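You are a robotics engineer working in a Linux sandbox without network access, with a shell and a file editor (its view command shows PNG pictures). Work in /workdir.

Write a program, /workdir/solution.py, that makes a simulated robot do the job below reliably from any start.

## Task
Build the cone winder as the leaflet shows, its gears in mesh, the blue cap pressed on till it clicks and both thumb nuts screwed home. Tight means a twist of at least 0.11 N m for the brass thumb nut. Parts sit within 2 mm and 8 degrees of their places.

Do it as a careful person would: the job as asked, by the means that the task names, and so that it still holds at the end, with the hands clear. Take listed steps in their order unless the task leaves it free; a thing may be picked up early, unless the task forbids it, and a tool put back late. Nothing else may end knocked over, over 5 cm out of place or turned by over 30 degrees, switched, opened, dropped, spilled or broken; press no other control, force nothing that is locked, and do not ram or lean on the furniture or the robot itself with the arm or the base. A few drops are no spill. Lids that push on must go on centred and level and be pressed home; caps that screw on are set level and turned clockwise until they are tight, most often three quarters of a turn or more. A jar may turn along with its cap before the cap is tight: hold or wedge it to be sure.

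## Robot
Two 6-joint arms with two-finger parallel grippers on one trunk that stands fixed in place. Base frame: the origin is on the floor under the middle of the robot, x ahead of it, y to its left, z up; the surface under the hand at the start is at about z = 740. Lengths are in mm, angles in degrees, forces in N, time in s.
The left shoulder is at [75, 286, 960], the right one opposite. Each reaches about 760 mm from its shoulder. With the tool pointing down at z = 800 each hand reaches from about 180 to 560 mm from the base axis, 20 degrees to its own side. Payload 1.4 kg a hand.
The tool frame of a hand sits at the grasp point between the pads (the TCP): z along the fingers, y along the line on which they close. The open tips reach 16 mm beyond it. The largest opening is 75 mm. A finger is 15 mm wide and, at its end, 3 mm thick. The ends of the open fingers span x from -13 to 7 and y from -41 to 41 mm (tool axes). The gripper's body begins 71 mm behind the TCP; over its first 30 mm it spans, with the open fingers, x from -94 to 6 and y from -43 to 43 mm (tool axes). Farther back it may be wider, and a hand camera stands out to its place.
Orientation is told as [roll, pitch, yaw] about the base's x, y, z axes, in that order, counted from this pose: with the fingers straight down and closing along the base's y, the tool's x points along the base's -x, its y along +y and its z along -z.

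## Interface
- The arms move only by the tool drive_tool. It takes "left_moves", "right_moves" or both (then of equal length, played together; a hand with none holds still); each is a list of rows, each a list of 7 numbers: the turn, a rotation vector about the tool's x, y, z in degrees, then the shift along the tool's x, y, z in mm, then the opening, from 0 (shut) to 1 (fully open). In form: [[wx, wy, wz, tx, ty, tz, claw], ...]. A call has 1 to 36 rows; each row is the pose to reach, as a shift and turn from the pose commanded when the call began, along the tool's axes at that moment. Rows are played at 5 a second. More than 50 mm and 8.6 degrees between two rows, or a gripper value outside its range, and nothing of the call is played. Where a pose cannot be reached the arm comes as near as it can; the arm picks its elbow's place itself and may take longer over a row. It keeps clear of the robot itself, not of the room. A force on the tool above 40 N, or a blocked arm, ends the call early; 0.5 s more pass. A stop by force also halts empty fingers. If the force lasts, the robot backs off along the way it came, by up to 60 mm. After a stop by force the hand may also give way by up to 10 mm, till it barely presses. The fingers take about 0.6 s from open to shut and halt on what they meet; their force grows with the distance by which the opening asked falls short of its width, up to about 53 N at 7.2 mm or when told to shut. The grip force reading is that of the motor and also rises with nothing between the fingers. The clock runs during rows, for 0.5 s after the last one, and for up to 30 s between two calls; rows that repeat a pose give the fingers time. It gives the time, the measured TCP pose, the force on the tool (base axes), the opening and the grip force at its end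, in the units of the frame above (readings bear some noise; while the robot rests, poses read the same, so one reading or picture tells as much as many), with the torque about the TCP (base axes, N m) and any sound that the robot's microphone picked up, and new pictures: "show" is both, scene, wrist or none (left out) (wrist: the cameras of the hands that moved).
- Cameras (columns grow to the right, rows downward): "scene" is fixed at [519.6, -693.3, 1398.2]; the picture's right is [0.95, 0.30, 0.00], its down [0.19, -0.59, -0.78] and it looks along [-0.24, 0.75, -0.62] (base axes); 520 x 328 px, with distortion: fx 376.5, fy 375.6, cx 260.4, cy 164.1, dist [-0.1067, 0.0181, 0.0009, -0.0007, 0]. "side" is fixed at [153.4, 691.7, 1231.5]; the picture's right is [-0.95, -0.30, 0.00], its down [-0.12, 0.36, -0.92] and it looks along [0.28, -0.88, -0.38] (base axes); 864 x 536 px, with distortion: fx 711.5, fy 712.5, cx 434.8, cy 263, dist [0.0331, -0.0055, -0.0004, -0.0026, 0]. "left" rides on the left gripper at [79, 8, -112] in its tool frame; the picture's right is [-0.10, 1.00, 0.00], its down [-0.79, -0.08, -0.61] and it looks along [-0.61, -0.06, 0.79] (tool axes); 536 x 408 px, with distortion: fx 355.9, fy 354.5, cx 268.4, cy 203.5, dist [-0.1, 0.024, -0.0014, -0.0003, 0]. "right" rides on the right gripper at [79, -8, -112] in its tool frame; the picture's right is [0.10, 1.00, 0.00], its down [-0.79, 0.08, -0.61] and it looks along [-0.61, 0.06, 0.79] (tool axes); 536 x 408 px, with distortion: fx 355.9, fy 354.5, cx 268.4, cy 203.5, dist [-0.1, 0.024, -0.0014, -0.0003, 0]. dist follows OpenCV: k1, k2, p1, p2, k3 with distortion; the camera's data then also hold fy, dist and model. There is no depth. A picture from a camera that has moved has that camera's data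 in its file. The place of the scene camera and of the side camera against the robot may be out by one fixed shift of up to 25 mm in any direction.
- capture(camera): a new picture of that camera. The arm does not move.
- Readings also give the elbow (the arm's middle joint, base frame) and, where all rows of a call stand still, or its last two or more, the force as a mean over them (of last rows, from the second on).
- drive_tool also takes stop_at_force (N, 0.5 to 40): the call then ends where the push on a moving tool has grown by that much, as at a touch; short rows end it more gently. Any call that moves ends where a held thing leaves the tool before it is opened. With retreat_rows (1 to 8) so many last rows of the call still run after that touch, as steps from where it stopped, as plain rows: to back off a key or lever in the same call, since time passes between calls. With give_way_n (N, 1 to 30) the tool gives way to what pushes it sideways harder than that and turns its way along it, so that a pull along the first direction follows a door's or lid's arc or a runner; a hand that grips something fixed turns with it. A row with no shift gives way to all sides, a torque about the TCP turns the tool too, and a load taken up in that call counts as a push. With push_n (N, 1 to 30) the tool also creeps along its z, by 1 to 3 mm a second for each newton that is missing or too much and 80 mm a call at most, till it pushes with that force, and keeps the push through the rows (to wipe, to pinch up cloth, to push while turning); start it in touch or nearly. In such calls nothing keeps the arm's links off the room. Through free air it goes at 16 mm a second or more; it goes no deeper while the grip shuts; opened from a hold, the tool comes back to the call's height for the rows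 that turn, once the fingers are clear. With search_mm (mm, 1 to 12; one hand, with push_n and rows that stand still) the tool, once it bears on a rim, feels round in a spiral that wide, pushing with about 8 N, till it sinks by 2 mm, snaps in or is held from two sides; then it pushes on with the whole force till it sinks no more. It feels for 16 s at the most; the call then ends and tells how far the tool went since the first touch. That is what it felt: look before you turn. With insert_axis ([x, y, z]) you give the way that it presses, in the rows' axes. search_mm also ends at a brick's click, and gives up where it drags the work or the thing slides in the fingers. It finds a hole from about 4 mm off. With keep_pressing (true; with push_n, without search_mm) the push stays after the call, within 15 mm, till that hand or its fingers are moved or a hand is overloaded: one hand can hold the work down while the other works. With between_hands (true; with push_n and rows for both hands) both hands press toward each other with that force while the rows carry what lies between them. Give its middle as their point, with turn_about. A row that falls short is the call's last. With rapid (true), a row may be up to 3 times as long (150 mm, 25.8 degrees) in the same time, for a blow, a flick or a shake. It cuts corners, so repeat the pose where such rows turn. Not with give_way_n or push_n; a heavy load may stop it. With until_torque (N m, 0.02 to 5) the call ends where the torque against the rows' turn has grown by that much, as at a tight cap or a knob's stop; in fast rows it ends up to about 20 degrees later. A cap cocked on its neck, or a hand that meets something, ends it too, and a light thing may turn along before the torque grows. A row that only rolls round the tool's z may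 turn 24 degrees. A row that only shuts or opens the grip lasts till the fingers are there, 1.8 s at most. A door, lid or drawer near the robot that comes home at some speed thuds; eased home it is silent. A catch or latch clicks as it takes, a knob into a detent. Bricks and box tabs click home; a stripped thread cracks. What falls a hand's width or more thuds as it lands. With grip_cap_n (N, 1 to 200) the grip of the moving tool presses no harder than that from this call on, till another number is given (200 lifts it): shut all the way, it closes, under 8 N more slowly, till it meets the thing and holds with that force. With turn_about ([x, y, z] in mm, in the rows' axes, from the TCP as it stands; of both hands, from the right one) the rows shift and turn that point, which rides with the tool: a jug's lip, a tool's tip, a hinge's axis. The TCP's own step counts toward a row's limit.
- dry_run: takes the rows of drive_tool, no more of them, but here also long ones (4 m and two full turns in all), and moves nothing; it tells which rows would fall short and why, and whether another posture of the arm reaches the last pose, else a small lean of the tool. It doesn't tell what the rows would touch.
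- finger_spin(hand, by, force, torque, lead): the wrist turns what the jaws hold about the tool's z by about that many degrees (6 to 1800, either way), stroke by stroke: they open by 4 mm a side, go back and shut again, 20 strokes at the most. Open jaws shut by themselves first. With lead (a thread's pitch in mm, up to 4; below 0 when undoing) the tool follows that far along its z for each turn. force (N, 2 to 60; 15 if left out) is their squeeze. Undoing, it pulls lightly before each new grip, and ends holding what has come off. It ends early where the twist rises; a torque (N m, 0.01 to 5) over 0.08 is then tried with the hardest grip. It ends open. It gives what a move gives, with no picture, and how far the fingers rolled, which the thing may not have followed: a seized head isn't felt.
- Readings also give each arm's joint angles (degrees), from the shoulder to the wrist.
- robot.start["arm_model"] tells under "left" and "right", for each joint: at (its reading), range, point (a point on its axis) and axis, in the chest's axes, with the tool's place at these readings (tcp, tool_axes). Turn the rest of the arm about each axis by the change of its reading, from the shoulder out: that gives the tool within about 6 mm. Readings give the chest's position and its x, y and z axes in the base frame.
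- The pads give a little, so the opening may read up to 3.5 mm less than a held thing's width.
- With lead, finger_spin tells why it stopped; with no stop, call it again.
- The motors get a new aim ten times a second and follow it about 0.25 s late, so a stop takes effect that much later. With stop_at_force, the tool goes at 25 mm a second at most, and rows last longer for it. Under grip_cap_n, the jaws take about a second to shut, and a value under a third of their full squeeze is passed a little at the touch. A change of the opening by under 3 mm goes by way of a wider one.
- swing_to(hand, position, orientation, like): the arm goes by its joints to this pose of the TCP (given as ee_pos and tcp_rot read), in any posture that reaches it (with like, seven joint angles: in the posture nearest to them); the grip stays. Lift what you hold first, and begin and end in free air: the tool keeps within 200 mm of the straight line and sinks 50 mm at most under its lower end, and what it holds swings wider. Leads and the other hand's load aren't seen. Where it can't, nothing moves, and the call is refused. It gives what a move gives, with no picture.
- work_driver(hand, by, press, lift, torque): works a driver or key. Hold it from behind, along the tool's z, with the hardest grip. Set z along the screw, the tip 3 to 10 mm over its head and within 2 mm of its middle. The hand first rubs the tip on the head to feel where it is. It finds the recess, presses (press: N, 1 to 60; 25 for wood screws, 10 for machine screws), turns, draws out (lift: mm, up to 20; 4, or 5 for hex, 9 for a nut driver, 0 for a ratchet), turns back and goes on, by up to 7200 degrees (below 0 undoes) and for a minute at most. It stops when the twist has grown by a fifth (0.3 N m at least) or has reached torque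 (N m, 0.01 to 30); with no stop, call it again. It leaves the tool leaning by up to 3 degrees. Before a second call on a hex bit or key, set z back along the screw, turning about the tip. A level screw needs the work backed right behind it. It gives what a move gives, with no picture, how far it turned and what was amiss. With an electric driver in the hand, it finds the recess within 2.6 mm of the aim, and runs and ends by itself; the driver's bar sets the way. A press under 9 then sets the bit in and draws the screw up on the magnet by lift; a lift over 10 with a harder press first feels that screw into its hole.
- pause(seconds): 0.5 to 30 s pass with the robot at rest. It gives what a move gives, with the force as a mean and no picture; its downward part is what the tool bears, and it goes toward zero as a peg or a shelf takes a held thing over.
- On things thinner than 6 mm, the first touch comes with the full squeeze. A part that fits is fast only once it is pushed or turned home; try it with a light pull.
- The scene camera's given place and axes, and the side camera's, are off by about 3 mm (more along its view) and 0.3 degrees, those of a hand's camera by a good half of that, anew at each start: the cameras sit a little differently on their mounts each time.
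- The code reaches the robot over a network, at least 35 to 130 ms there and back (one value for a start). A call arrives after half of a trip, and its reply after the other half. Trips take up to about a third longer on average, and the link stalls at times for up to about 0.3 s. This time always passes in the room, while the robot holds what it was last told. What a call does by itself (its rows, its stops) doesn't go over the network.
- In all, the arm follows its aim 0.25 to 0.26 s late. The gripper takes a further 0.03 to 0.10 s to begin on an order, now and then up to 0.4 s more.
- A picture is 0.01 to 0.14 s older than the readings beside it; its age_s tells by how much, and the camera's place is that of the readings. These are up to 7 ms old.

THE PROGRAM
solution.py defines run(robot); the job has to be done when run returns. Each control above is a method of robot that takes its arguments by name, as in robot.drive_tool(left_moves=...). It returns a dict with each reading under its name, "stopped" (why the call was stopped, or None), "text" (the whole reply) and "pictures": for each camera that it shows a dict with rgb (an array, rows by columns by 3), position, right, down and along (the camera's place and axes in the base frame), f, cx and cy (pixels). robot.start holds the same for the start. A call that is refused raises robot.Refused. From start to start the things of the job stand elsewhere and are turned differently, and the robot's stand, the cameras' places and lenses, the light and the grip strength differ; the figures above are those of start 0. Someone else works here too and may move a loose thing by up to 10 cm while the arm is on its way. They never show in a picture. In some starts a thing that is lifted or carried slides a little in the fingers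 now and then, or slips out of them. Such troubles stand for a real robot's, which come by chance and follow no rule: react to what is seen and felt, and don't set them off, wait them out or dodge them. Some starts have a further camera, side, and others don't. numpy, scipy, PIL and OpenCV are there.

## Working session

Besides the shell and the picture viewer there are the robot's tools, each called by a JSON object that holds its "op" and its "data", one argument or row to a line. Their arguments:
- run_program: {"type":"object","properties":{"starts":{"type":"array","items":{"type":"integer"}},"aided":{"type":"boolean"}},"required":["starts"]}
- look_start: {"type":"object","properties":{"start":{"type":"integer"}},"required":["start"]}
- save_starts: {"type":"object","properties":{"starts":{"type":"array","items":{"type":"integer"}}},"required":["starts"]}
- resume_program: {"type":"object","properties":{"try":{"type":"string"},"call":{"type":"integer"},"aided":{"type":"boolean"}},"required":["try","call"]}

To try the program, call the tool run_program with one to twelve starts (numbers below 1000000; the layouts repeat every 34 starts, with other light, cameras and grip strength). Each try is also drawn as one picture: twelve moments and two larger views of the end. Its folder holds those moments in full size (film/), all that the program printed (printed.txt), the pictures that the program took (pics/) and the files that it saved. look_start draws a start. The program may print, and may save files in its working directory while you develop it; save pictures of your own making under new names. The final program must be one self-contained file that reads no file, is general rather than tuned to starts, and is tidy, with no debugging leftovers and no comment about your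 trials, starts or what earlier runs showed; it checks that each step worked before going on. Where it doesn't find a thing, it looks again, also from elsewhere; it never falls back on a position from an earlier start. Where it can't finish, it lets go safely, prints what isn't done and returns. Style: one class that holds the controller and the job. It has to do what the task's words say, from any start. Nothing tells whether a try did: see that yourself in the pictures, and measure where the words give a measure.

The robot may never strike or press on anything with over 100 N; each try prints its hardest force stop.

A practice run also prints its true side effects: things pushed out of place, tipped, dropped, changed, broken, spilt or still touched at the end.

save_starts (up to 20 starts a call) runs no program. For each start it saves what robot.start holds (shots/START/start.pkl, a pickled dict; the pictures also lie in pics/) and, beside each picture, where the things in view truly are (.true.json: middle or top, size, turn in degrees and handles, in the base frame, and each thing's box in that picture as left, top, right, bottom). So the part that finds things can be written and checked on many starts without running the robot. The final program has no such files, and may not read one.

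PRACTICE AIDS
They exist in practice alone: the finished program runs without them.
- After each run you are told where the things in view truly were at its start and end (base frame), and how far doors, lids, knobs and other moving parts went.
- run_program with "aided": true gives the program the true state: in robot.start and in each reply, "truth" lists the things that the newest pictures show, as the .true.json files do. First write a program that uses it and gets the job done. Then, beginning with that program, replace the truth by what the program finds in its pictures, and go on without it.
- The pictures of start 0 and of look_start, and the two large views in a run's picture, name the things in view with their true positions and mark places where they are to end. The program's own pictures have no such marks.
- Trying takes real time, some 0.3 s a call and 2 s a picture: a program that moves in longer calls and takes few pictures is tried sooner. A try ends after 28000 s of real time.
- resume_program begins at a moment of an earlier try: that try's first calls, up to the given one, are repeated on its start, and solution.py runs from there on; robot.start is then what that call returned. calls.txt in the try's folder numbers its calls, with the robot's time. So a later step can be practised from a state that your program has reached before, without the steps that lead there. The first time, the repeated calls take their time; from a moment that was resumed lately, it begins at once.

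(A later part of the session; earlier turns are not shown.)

View /workdir/view/end.png

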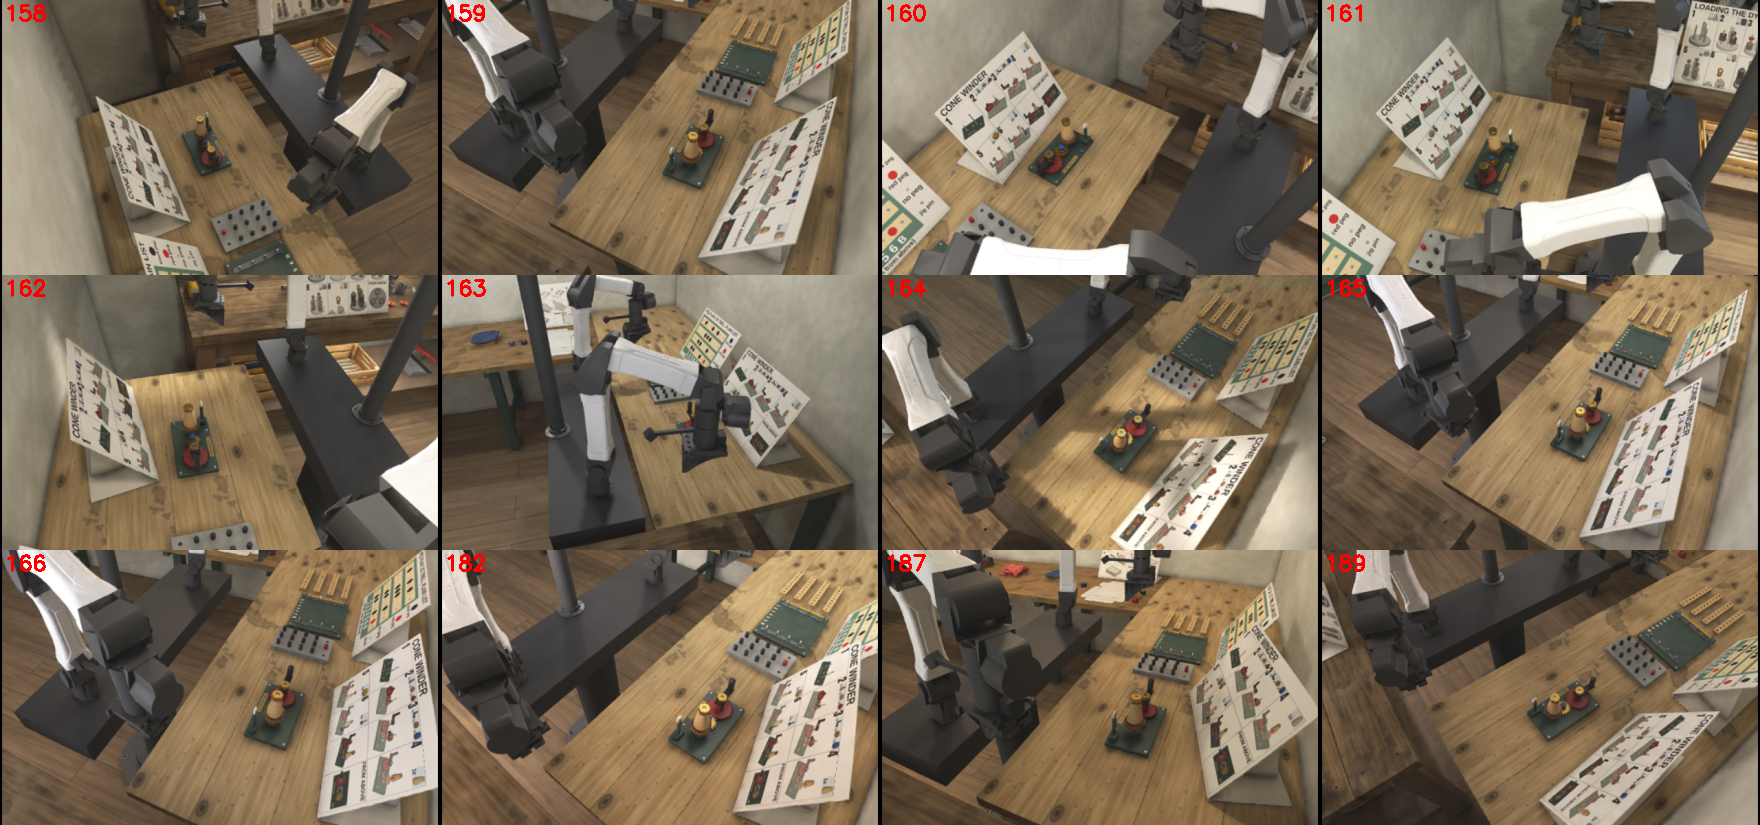

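View /workdir/view/a.png

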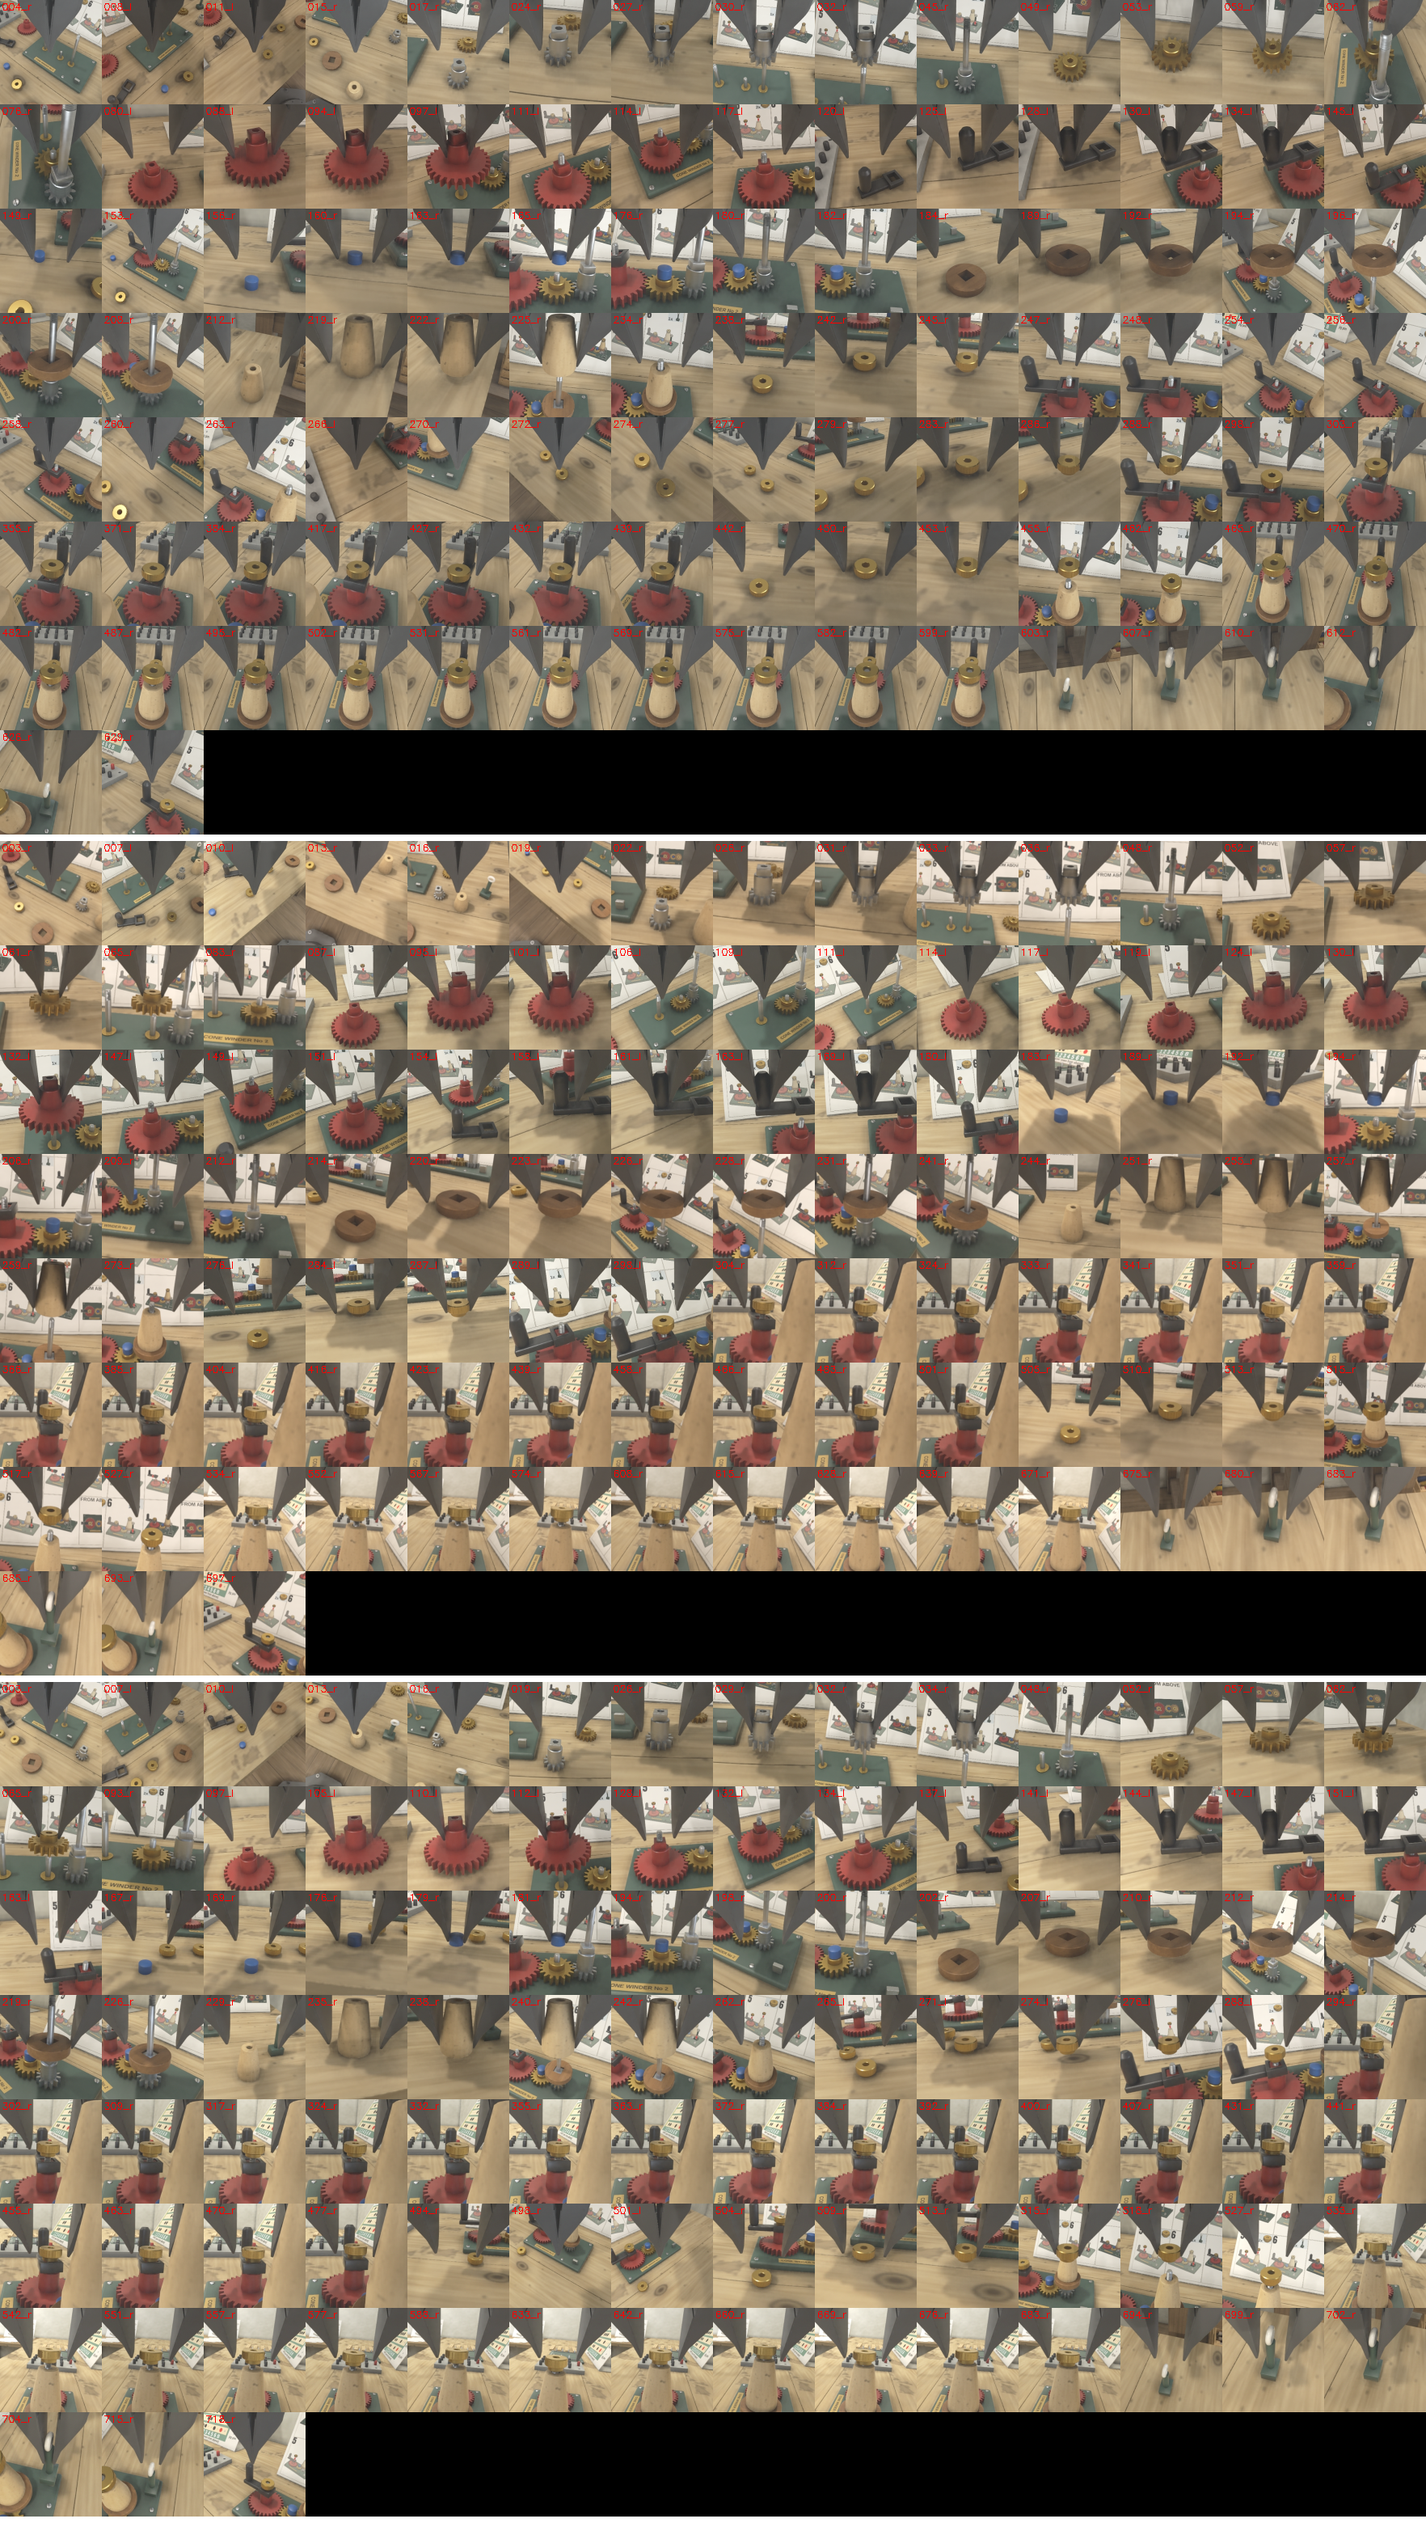

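View /workdir/view/b.png

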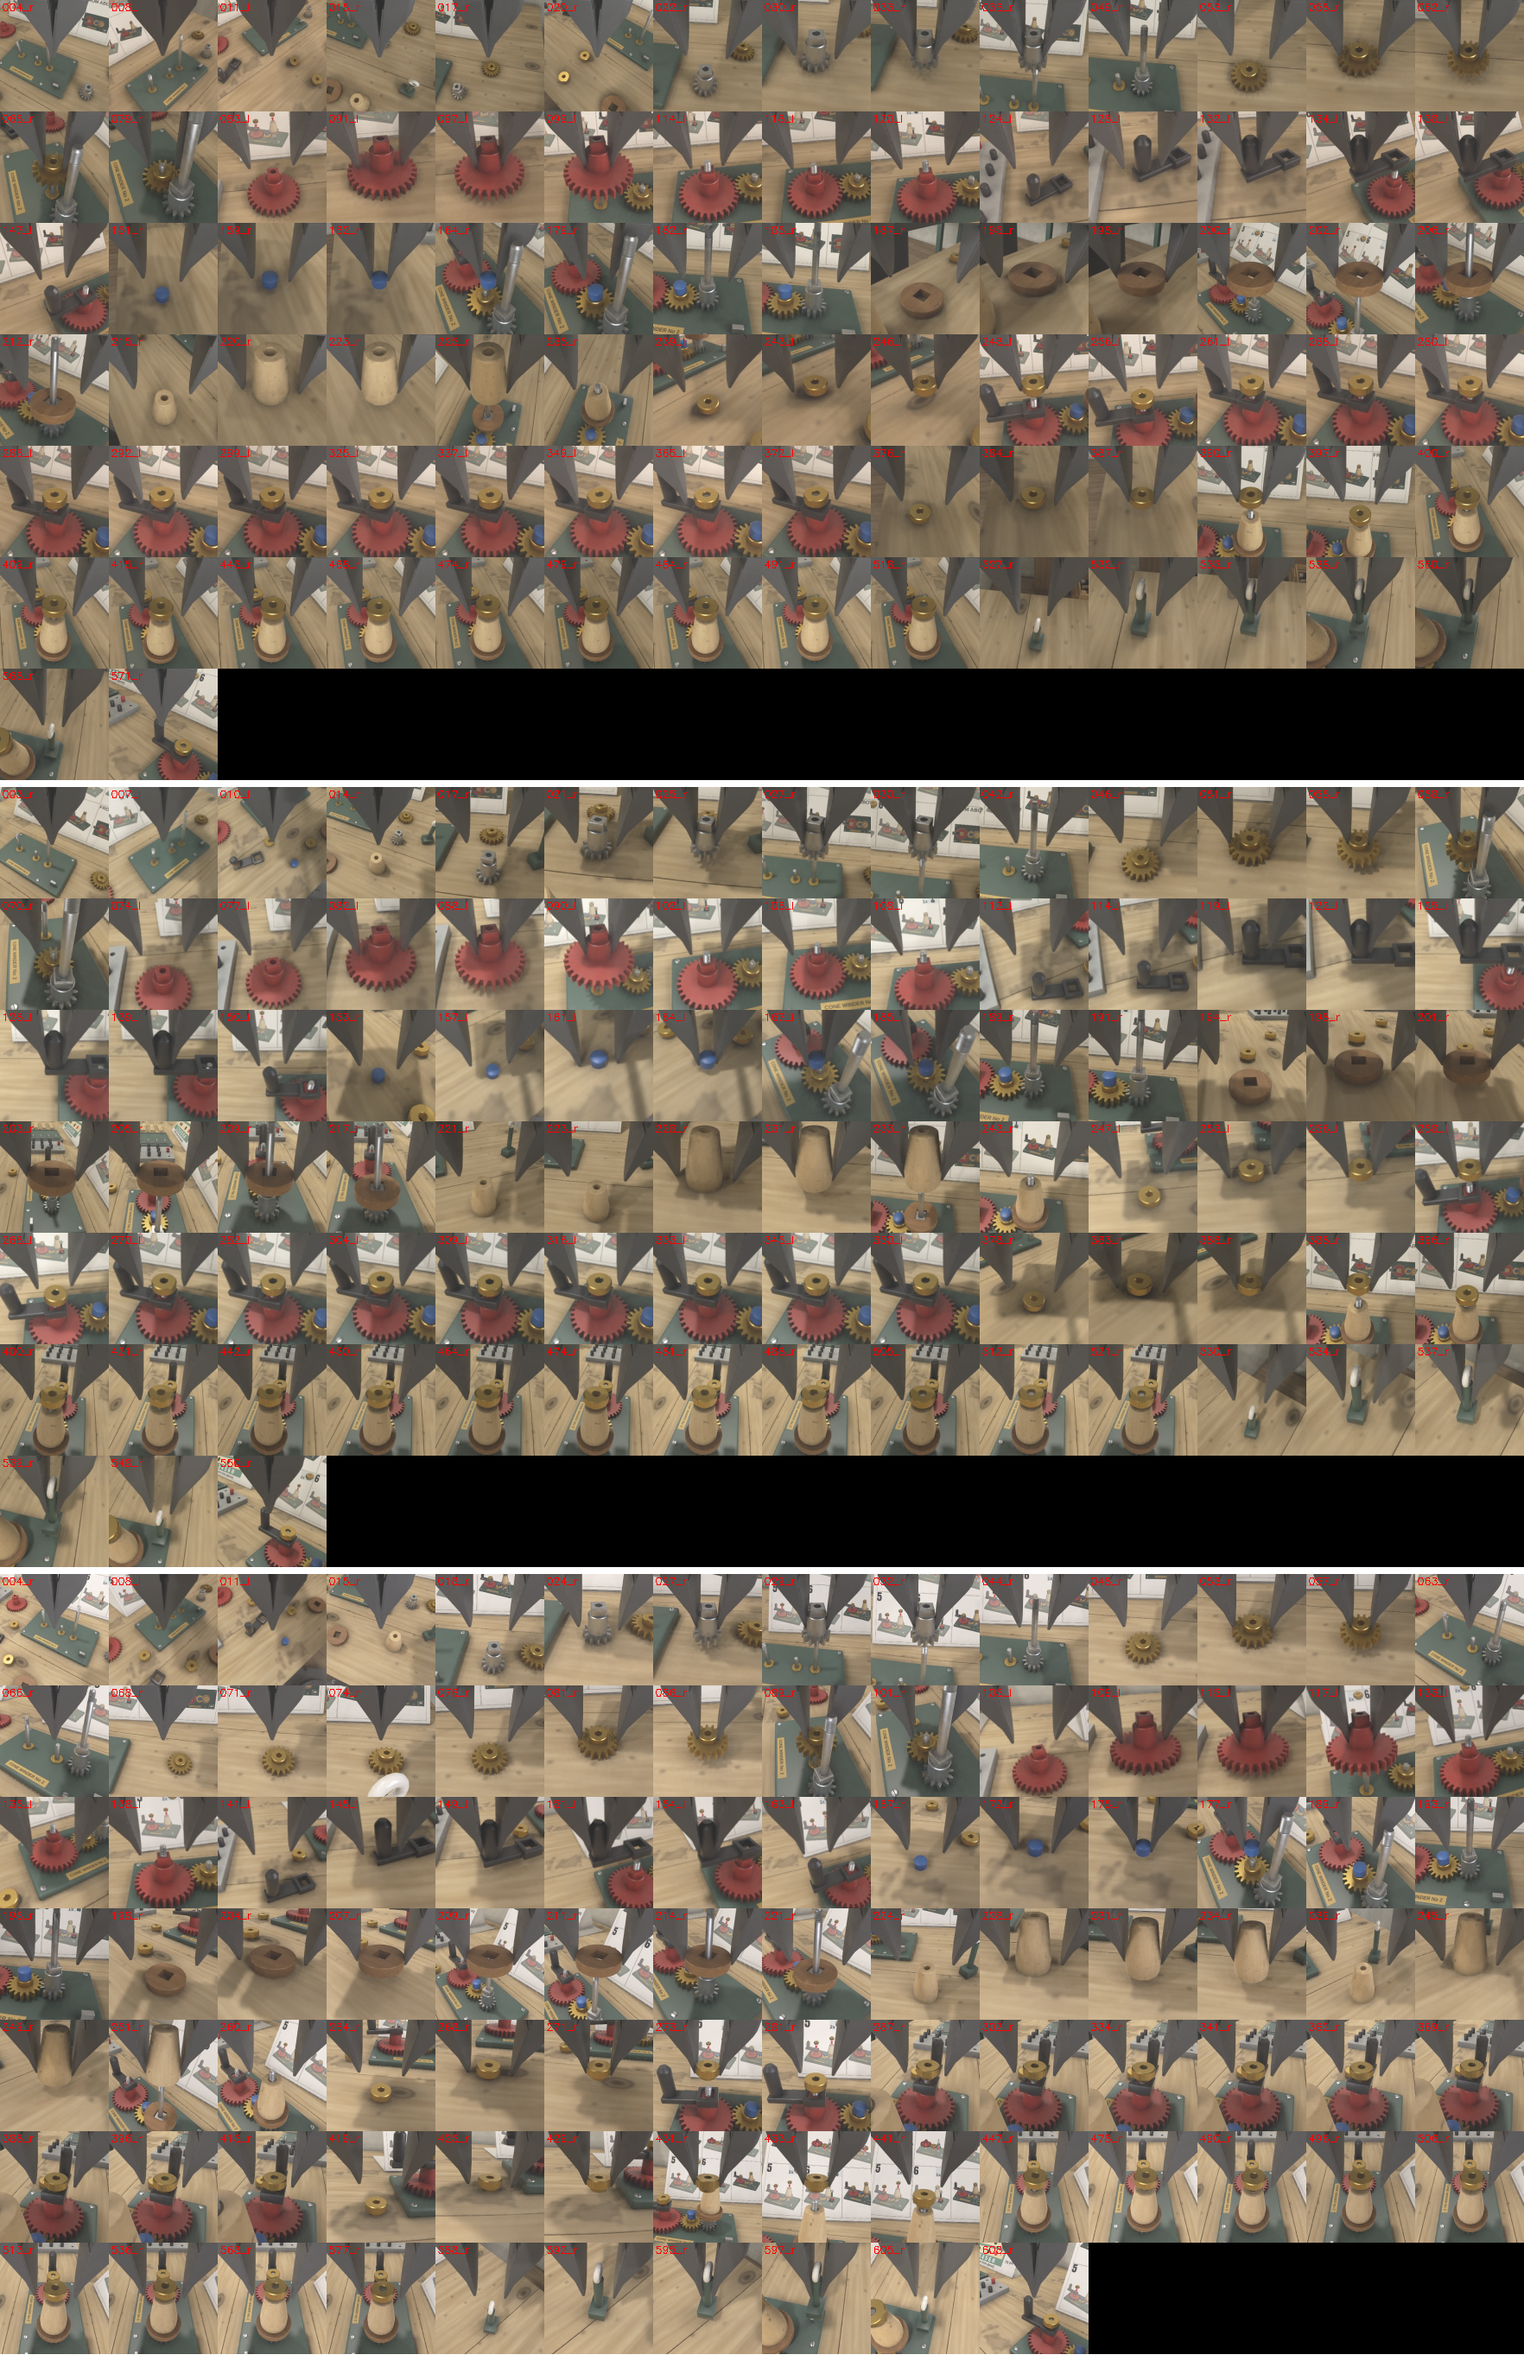

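View /workdir/view/c.png

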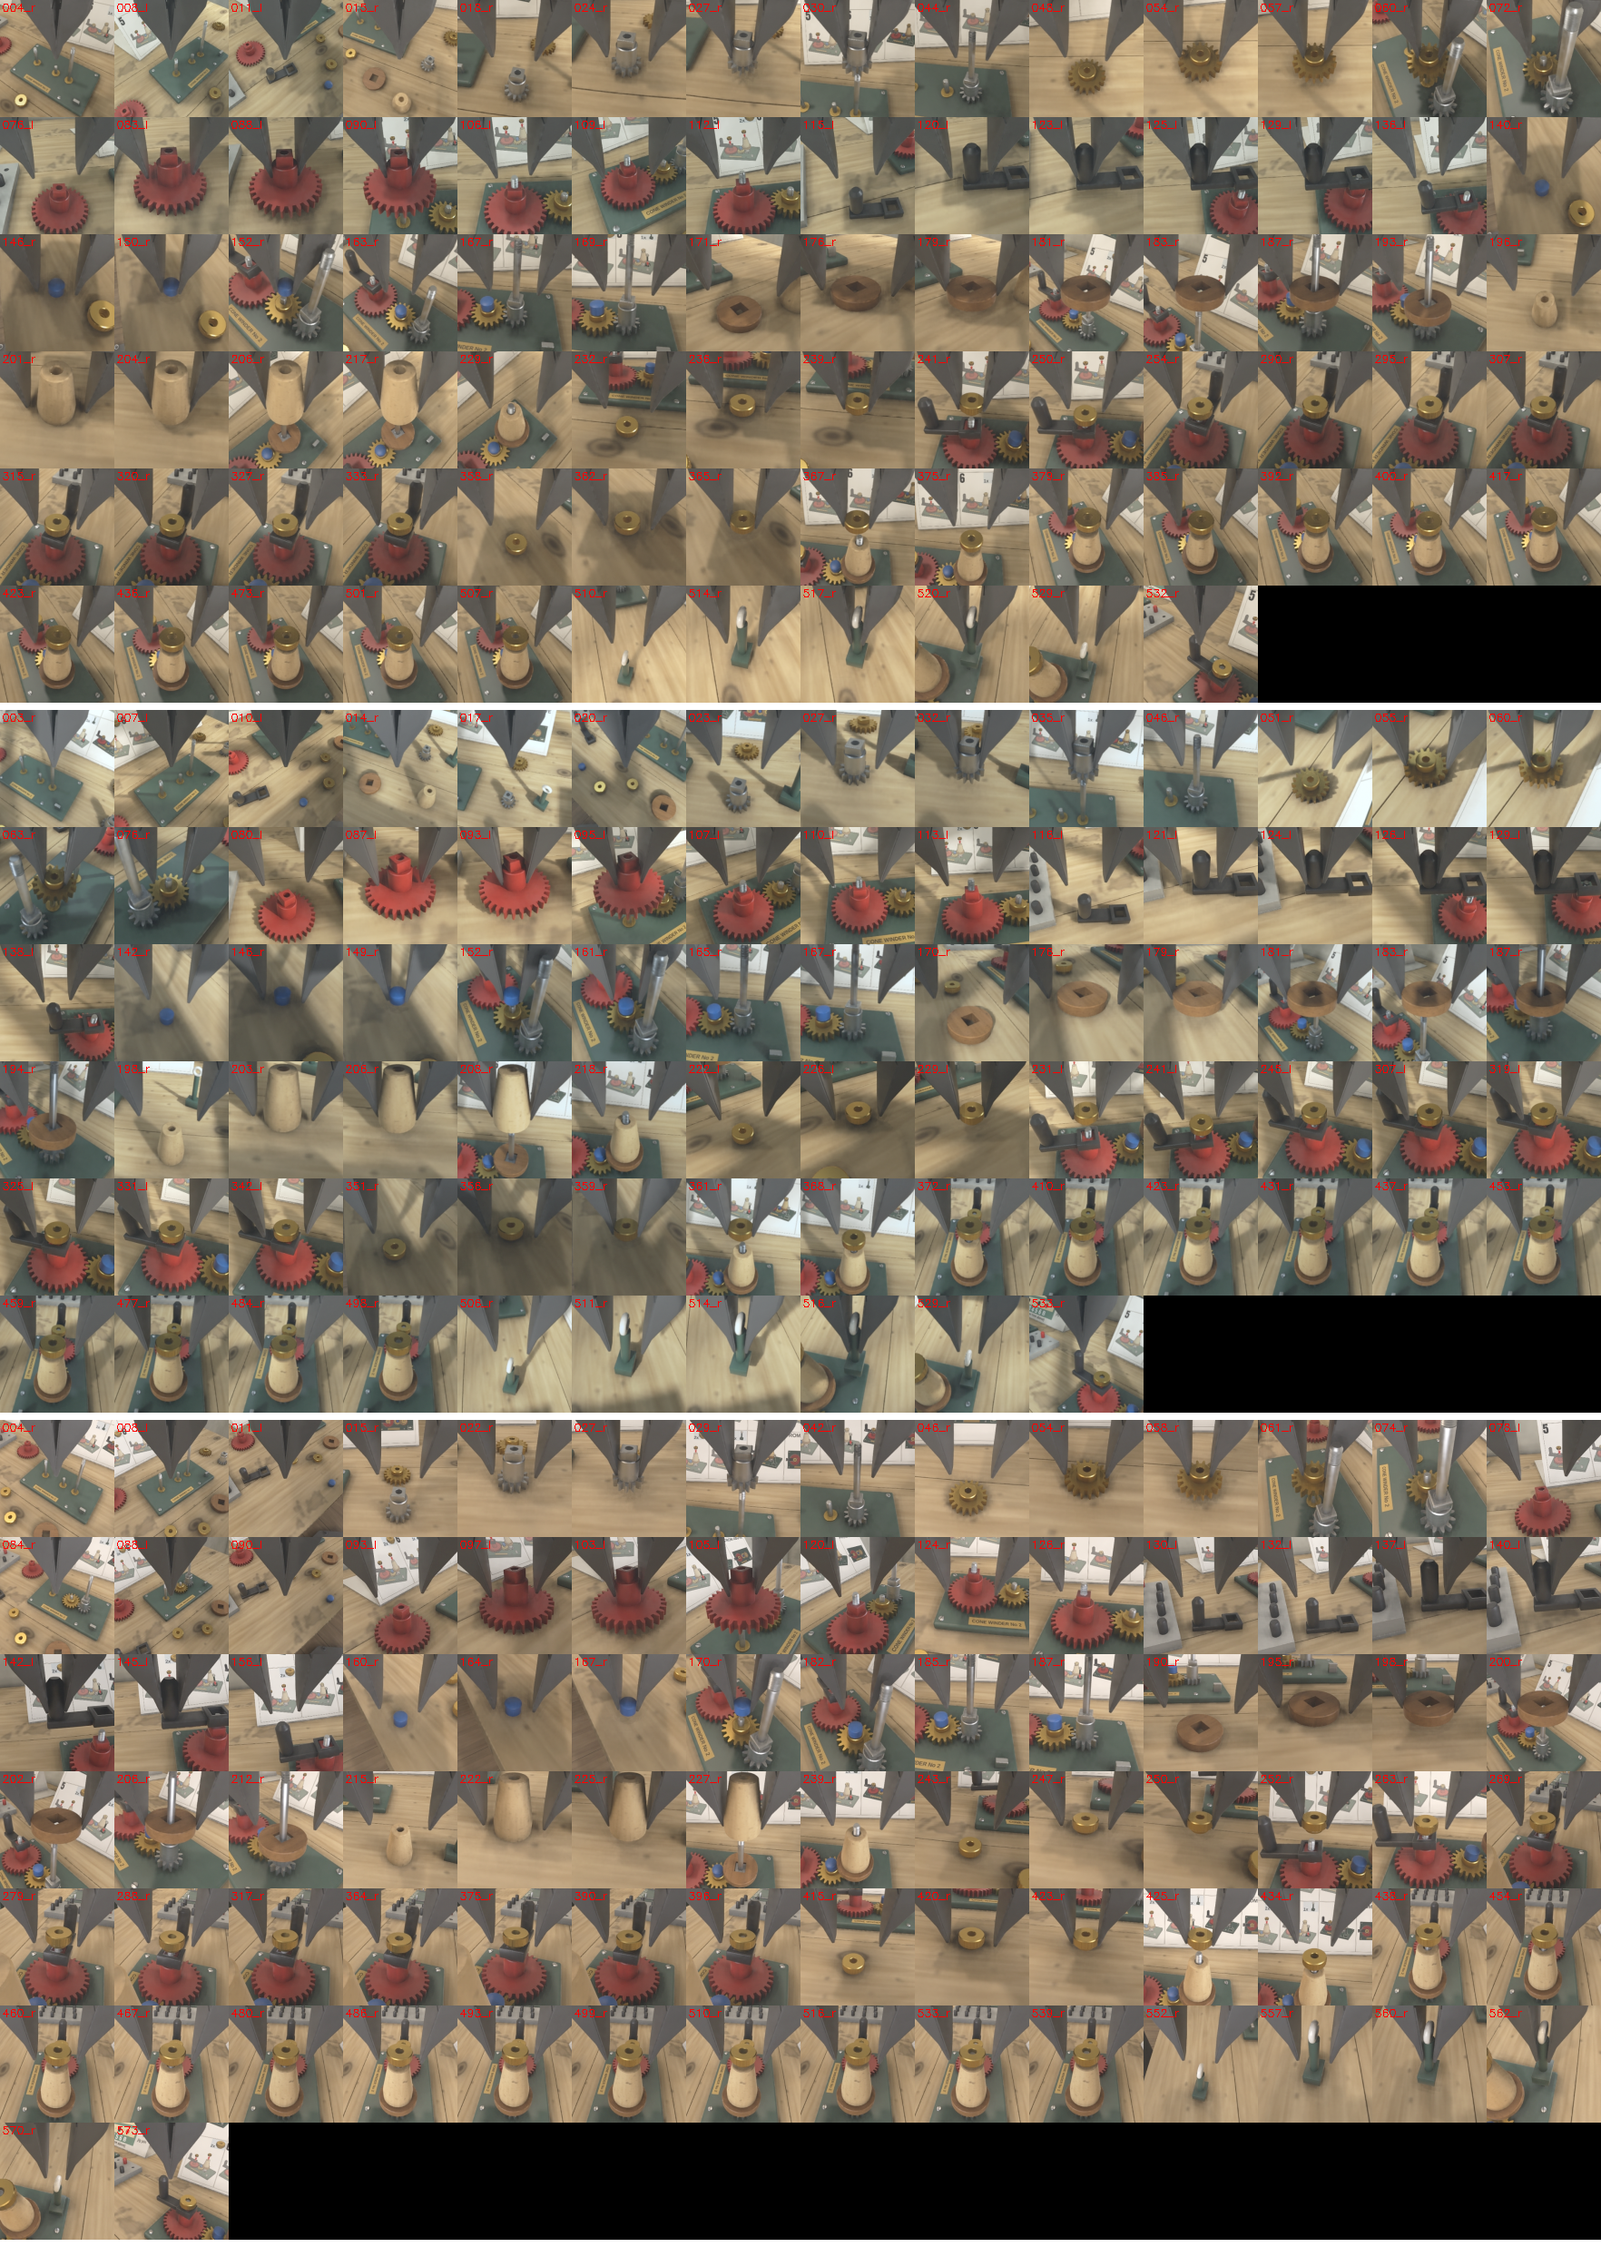

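View /workdir/view/d.png

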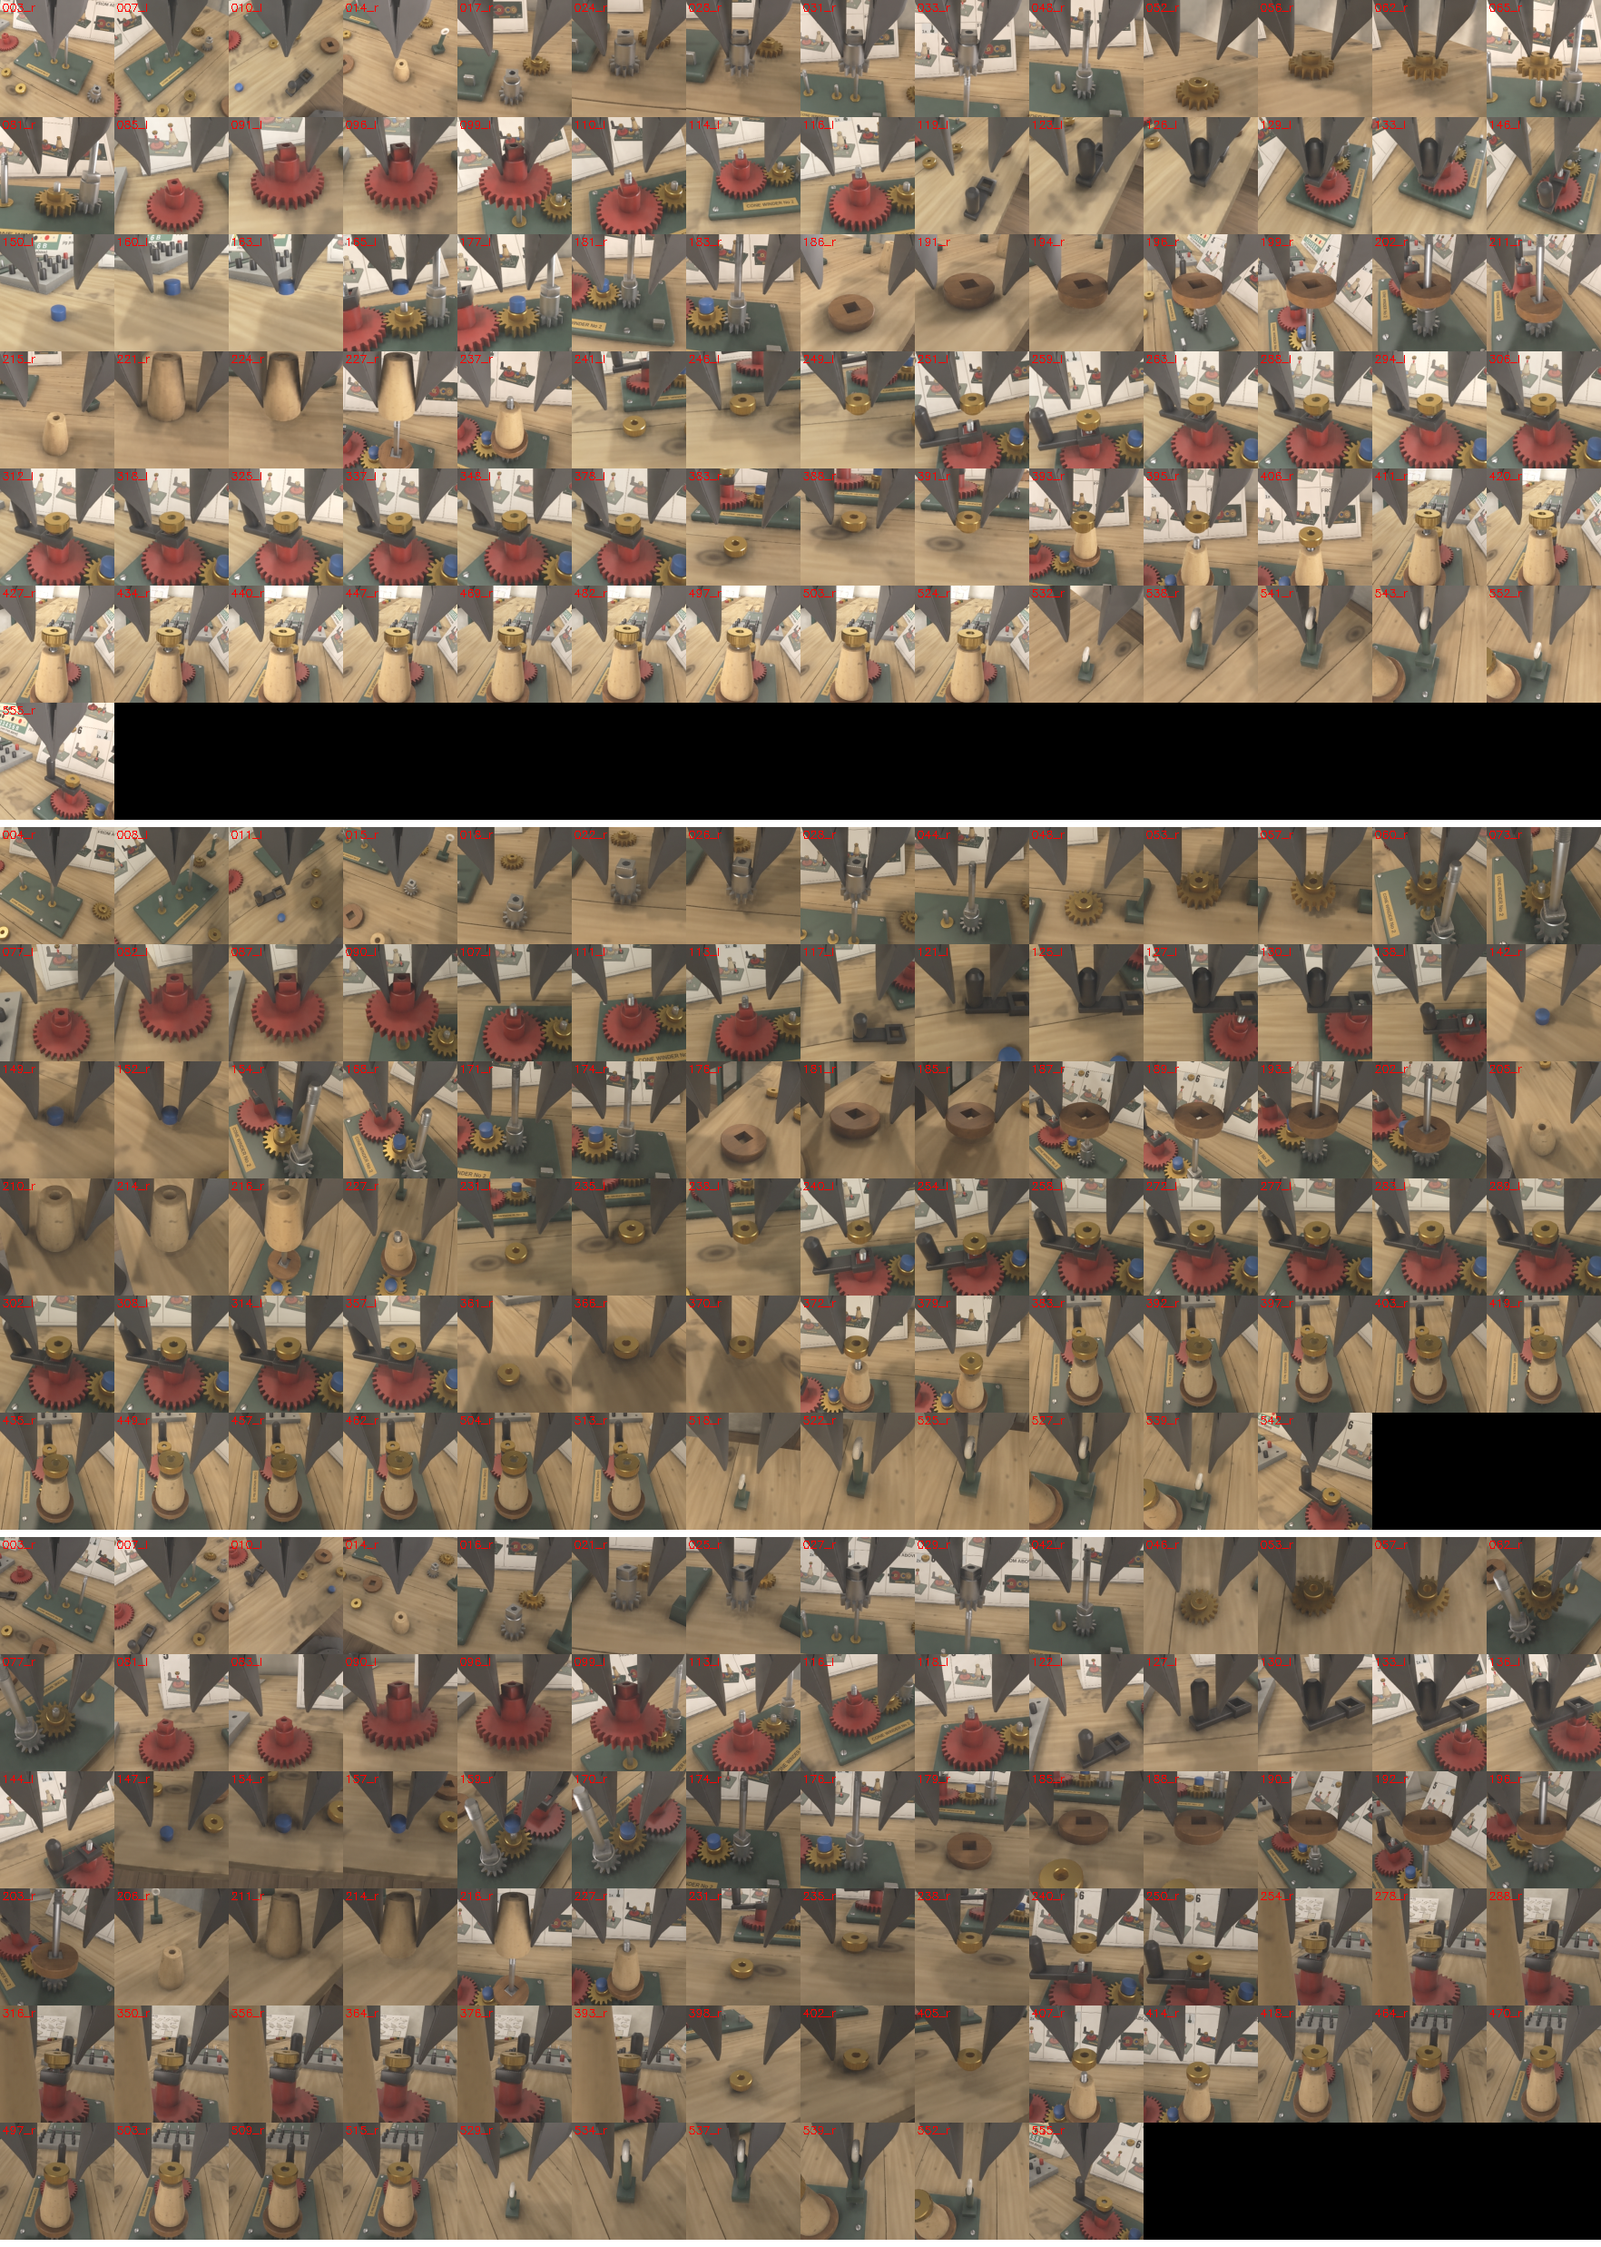

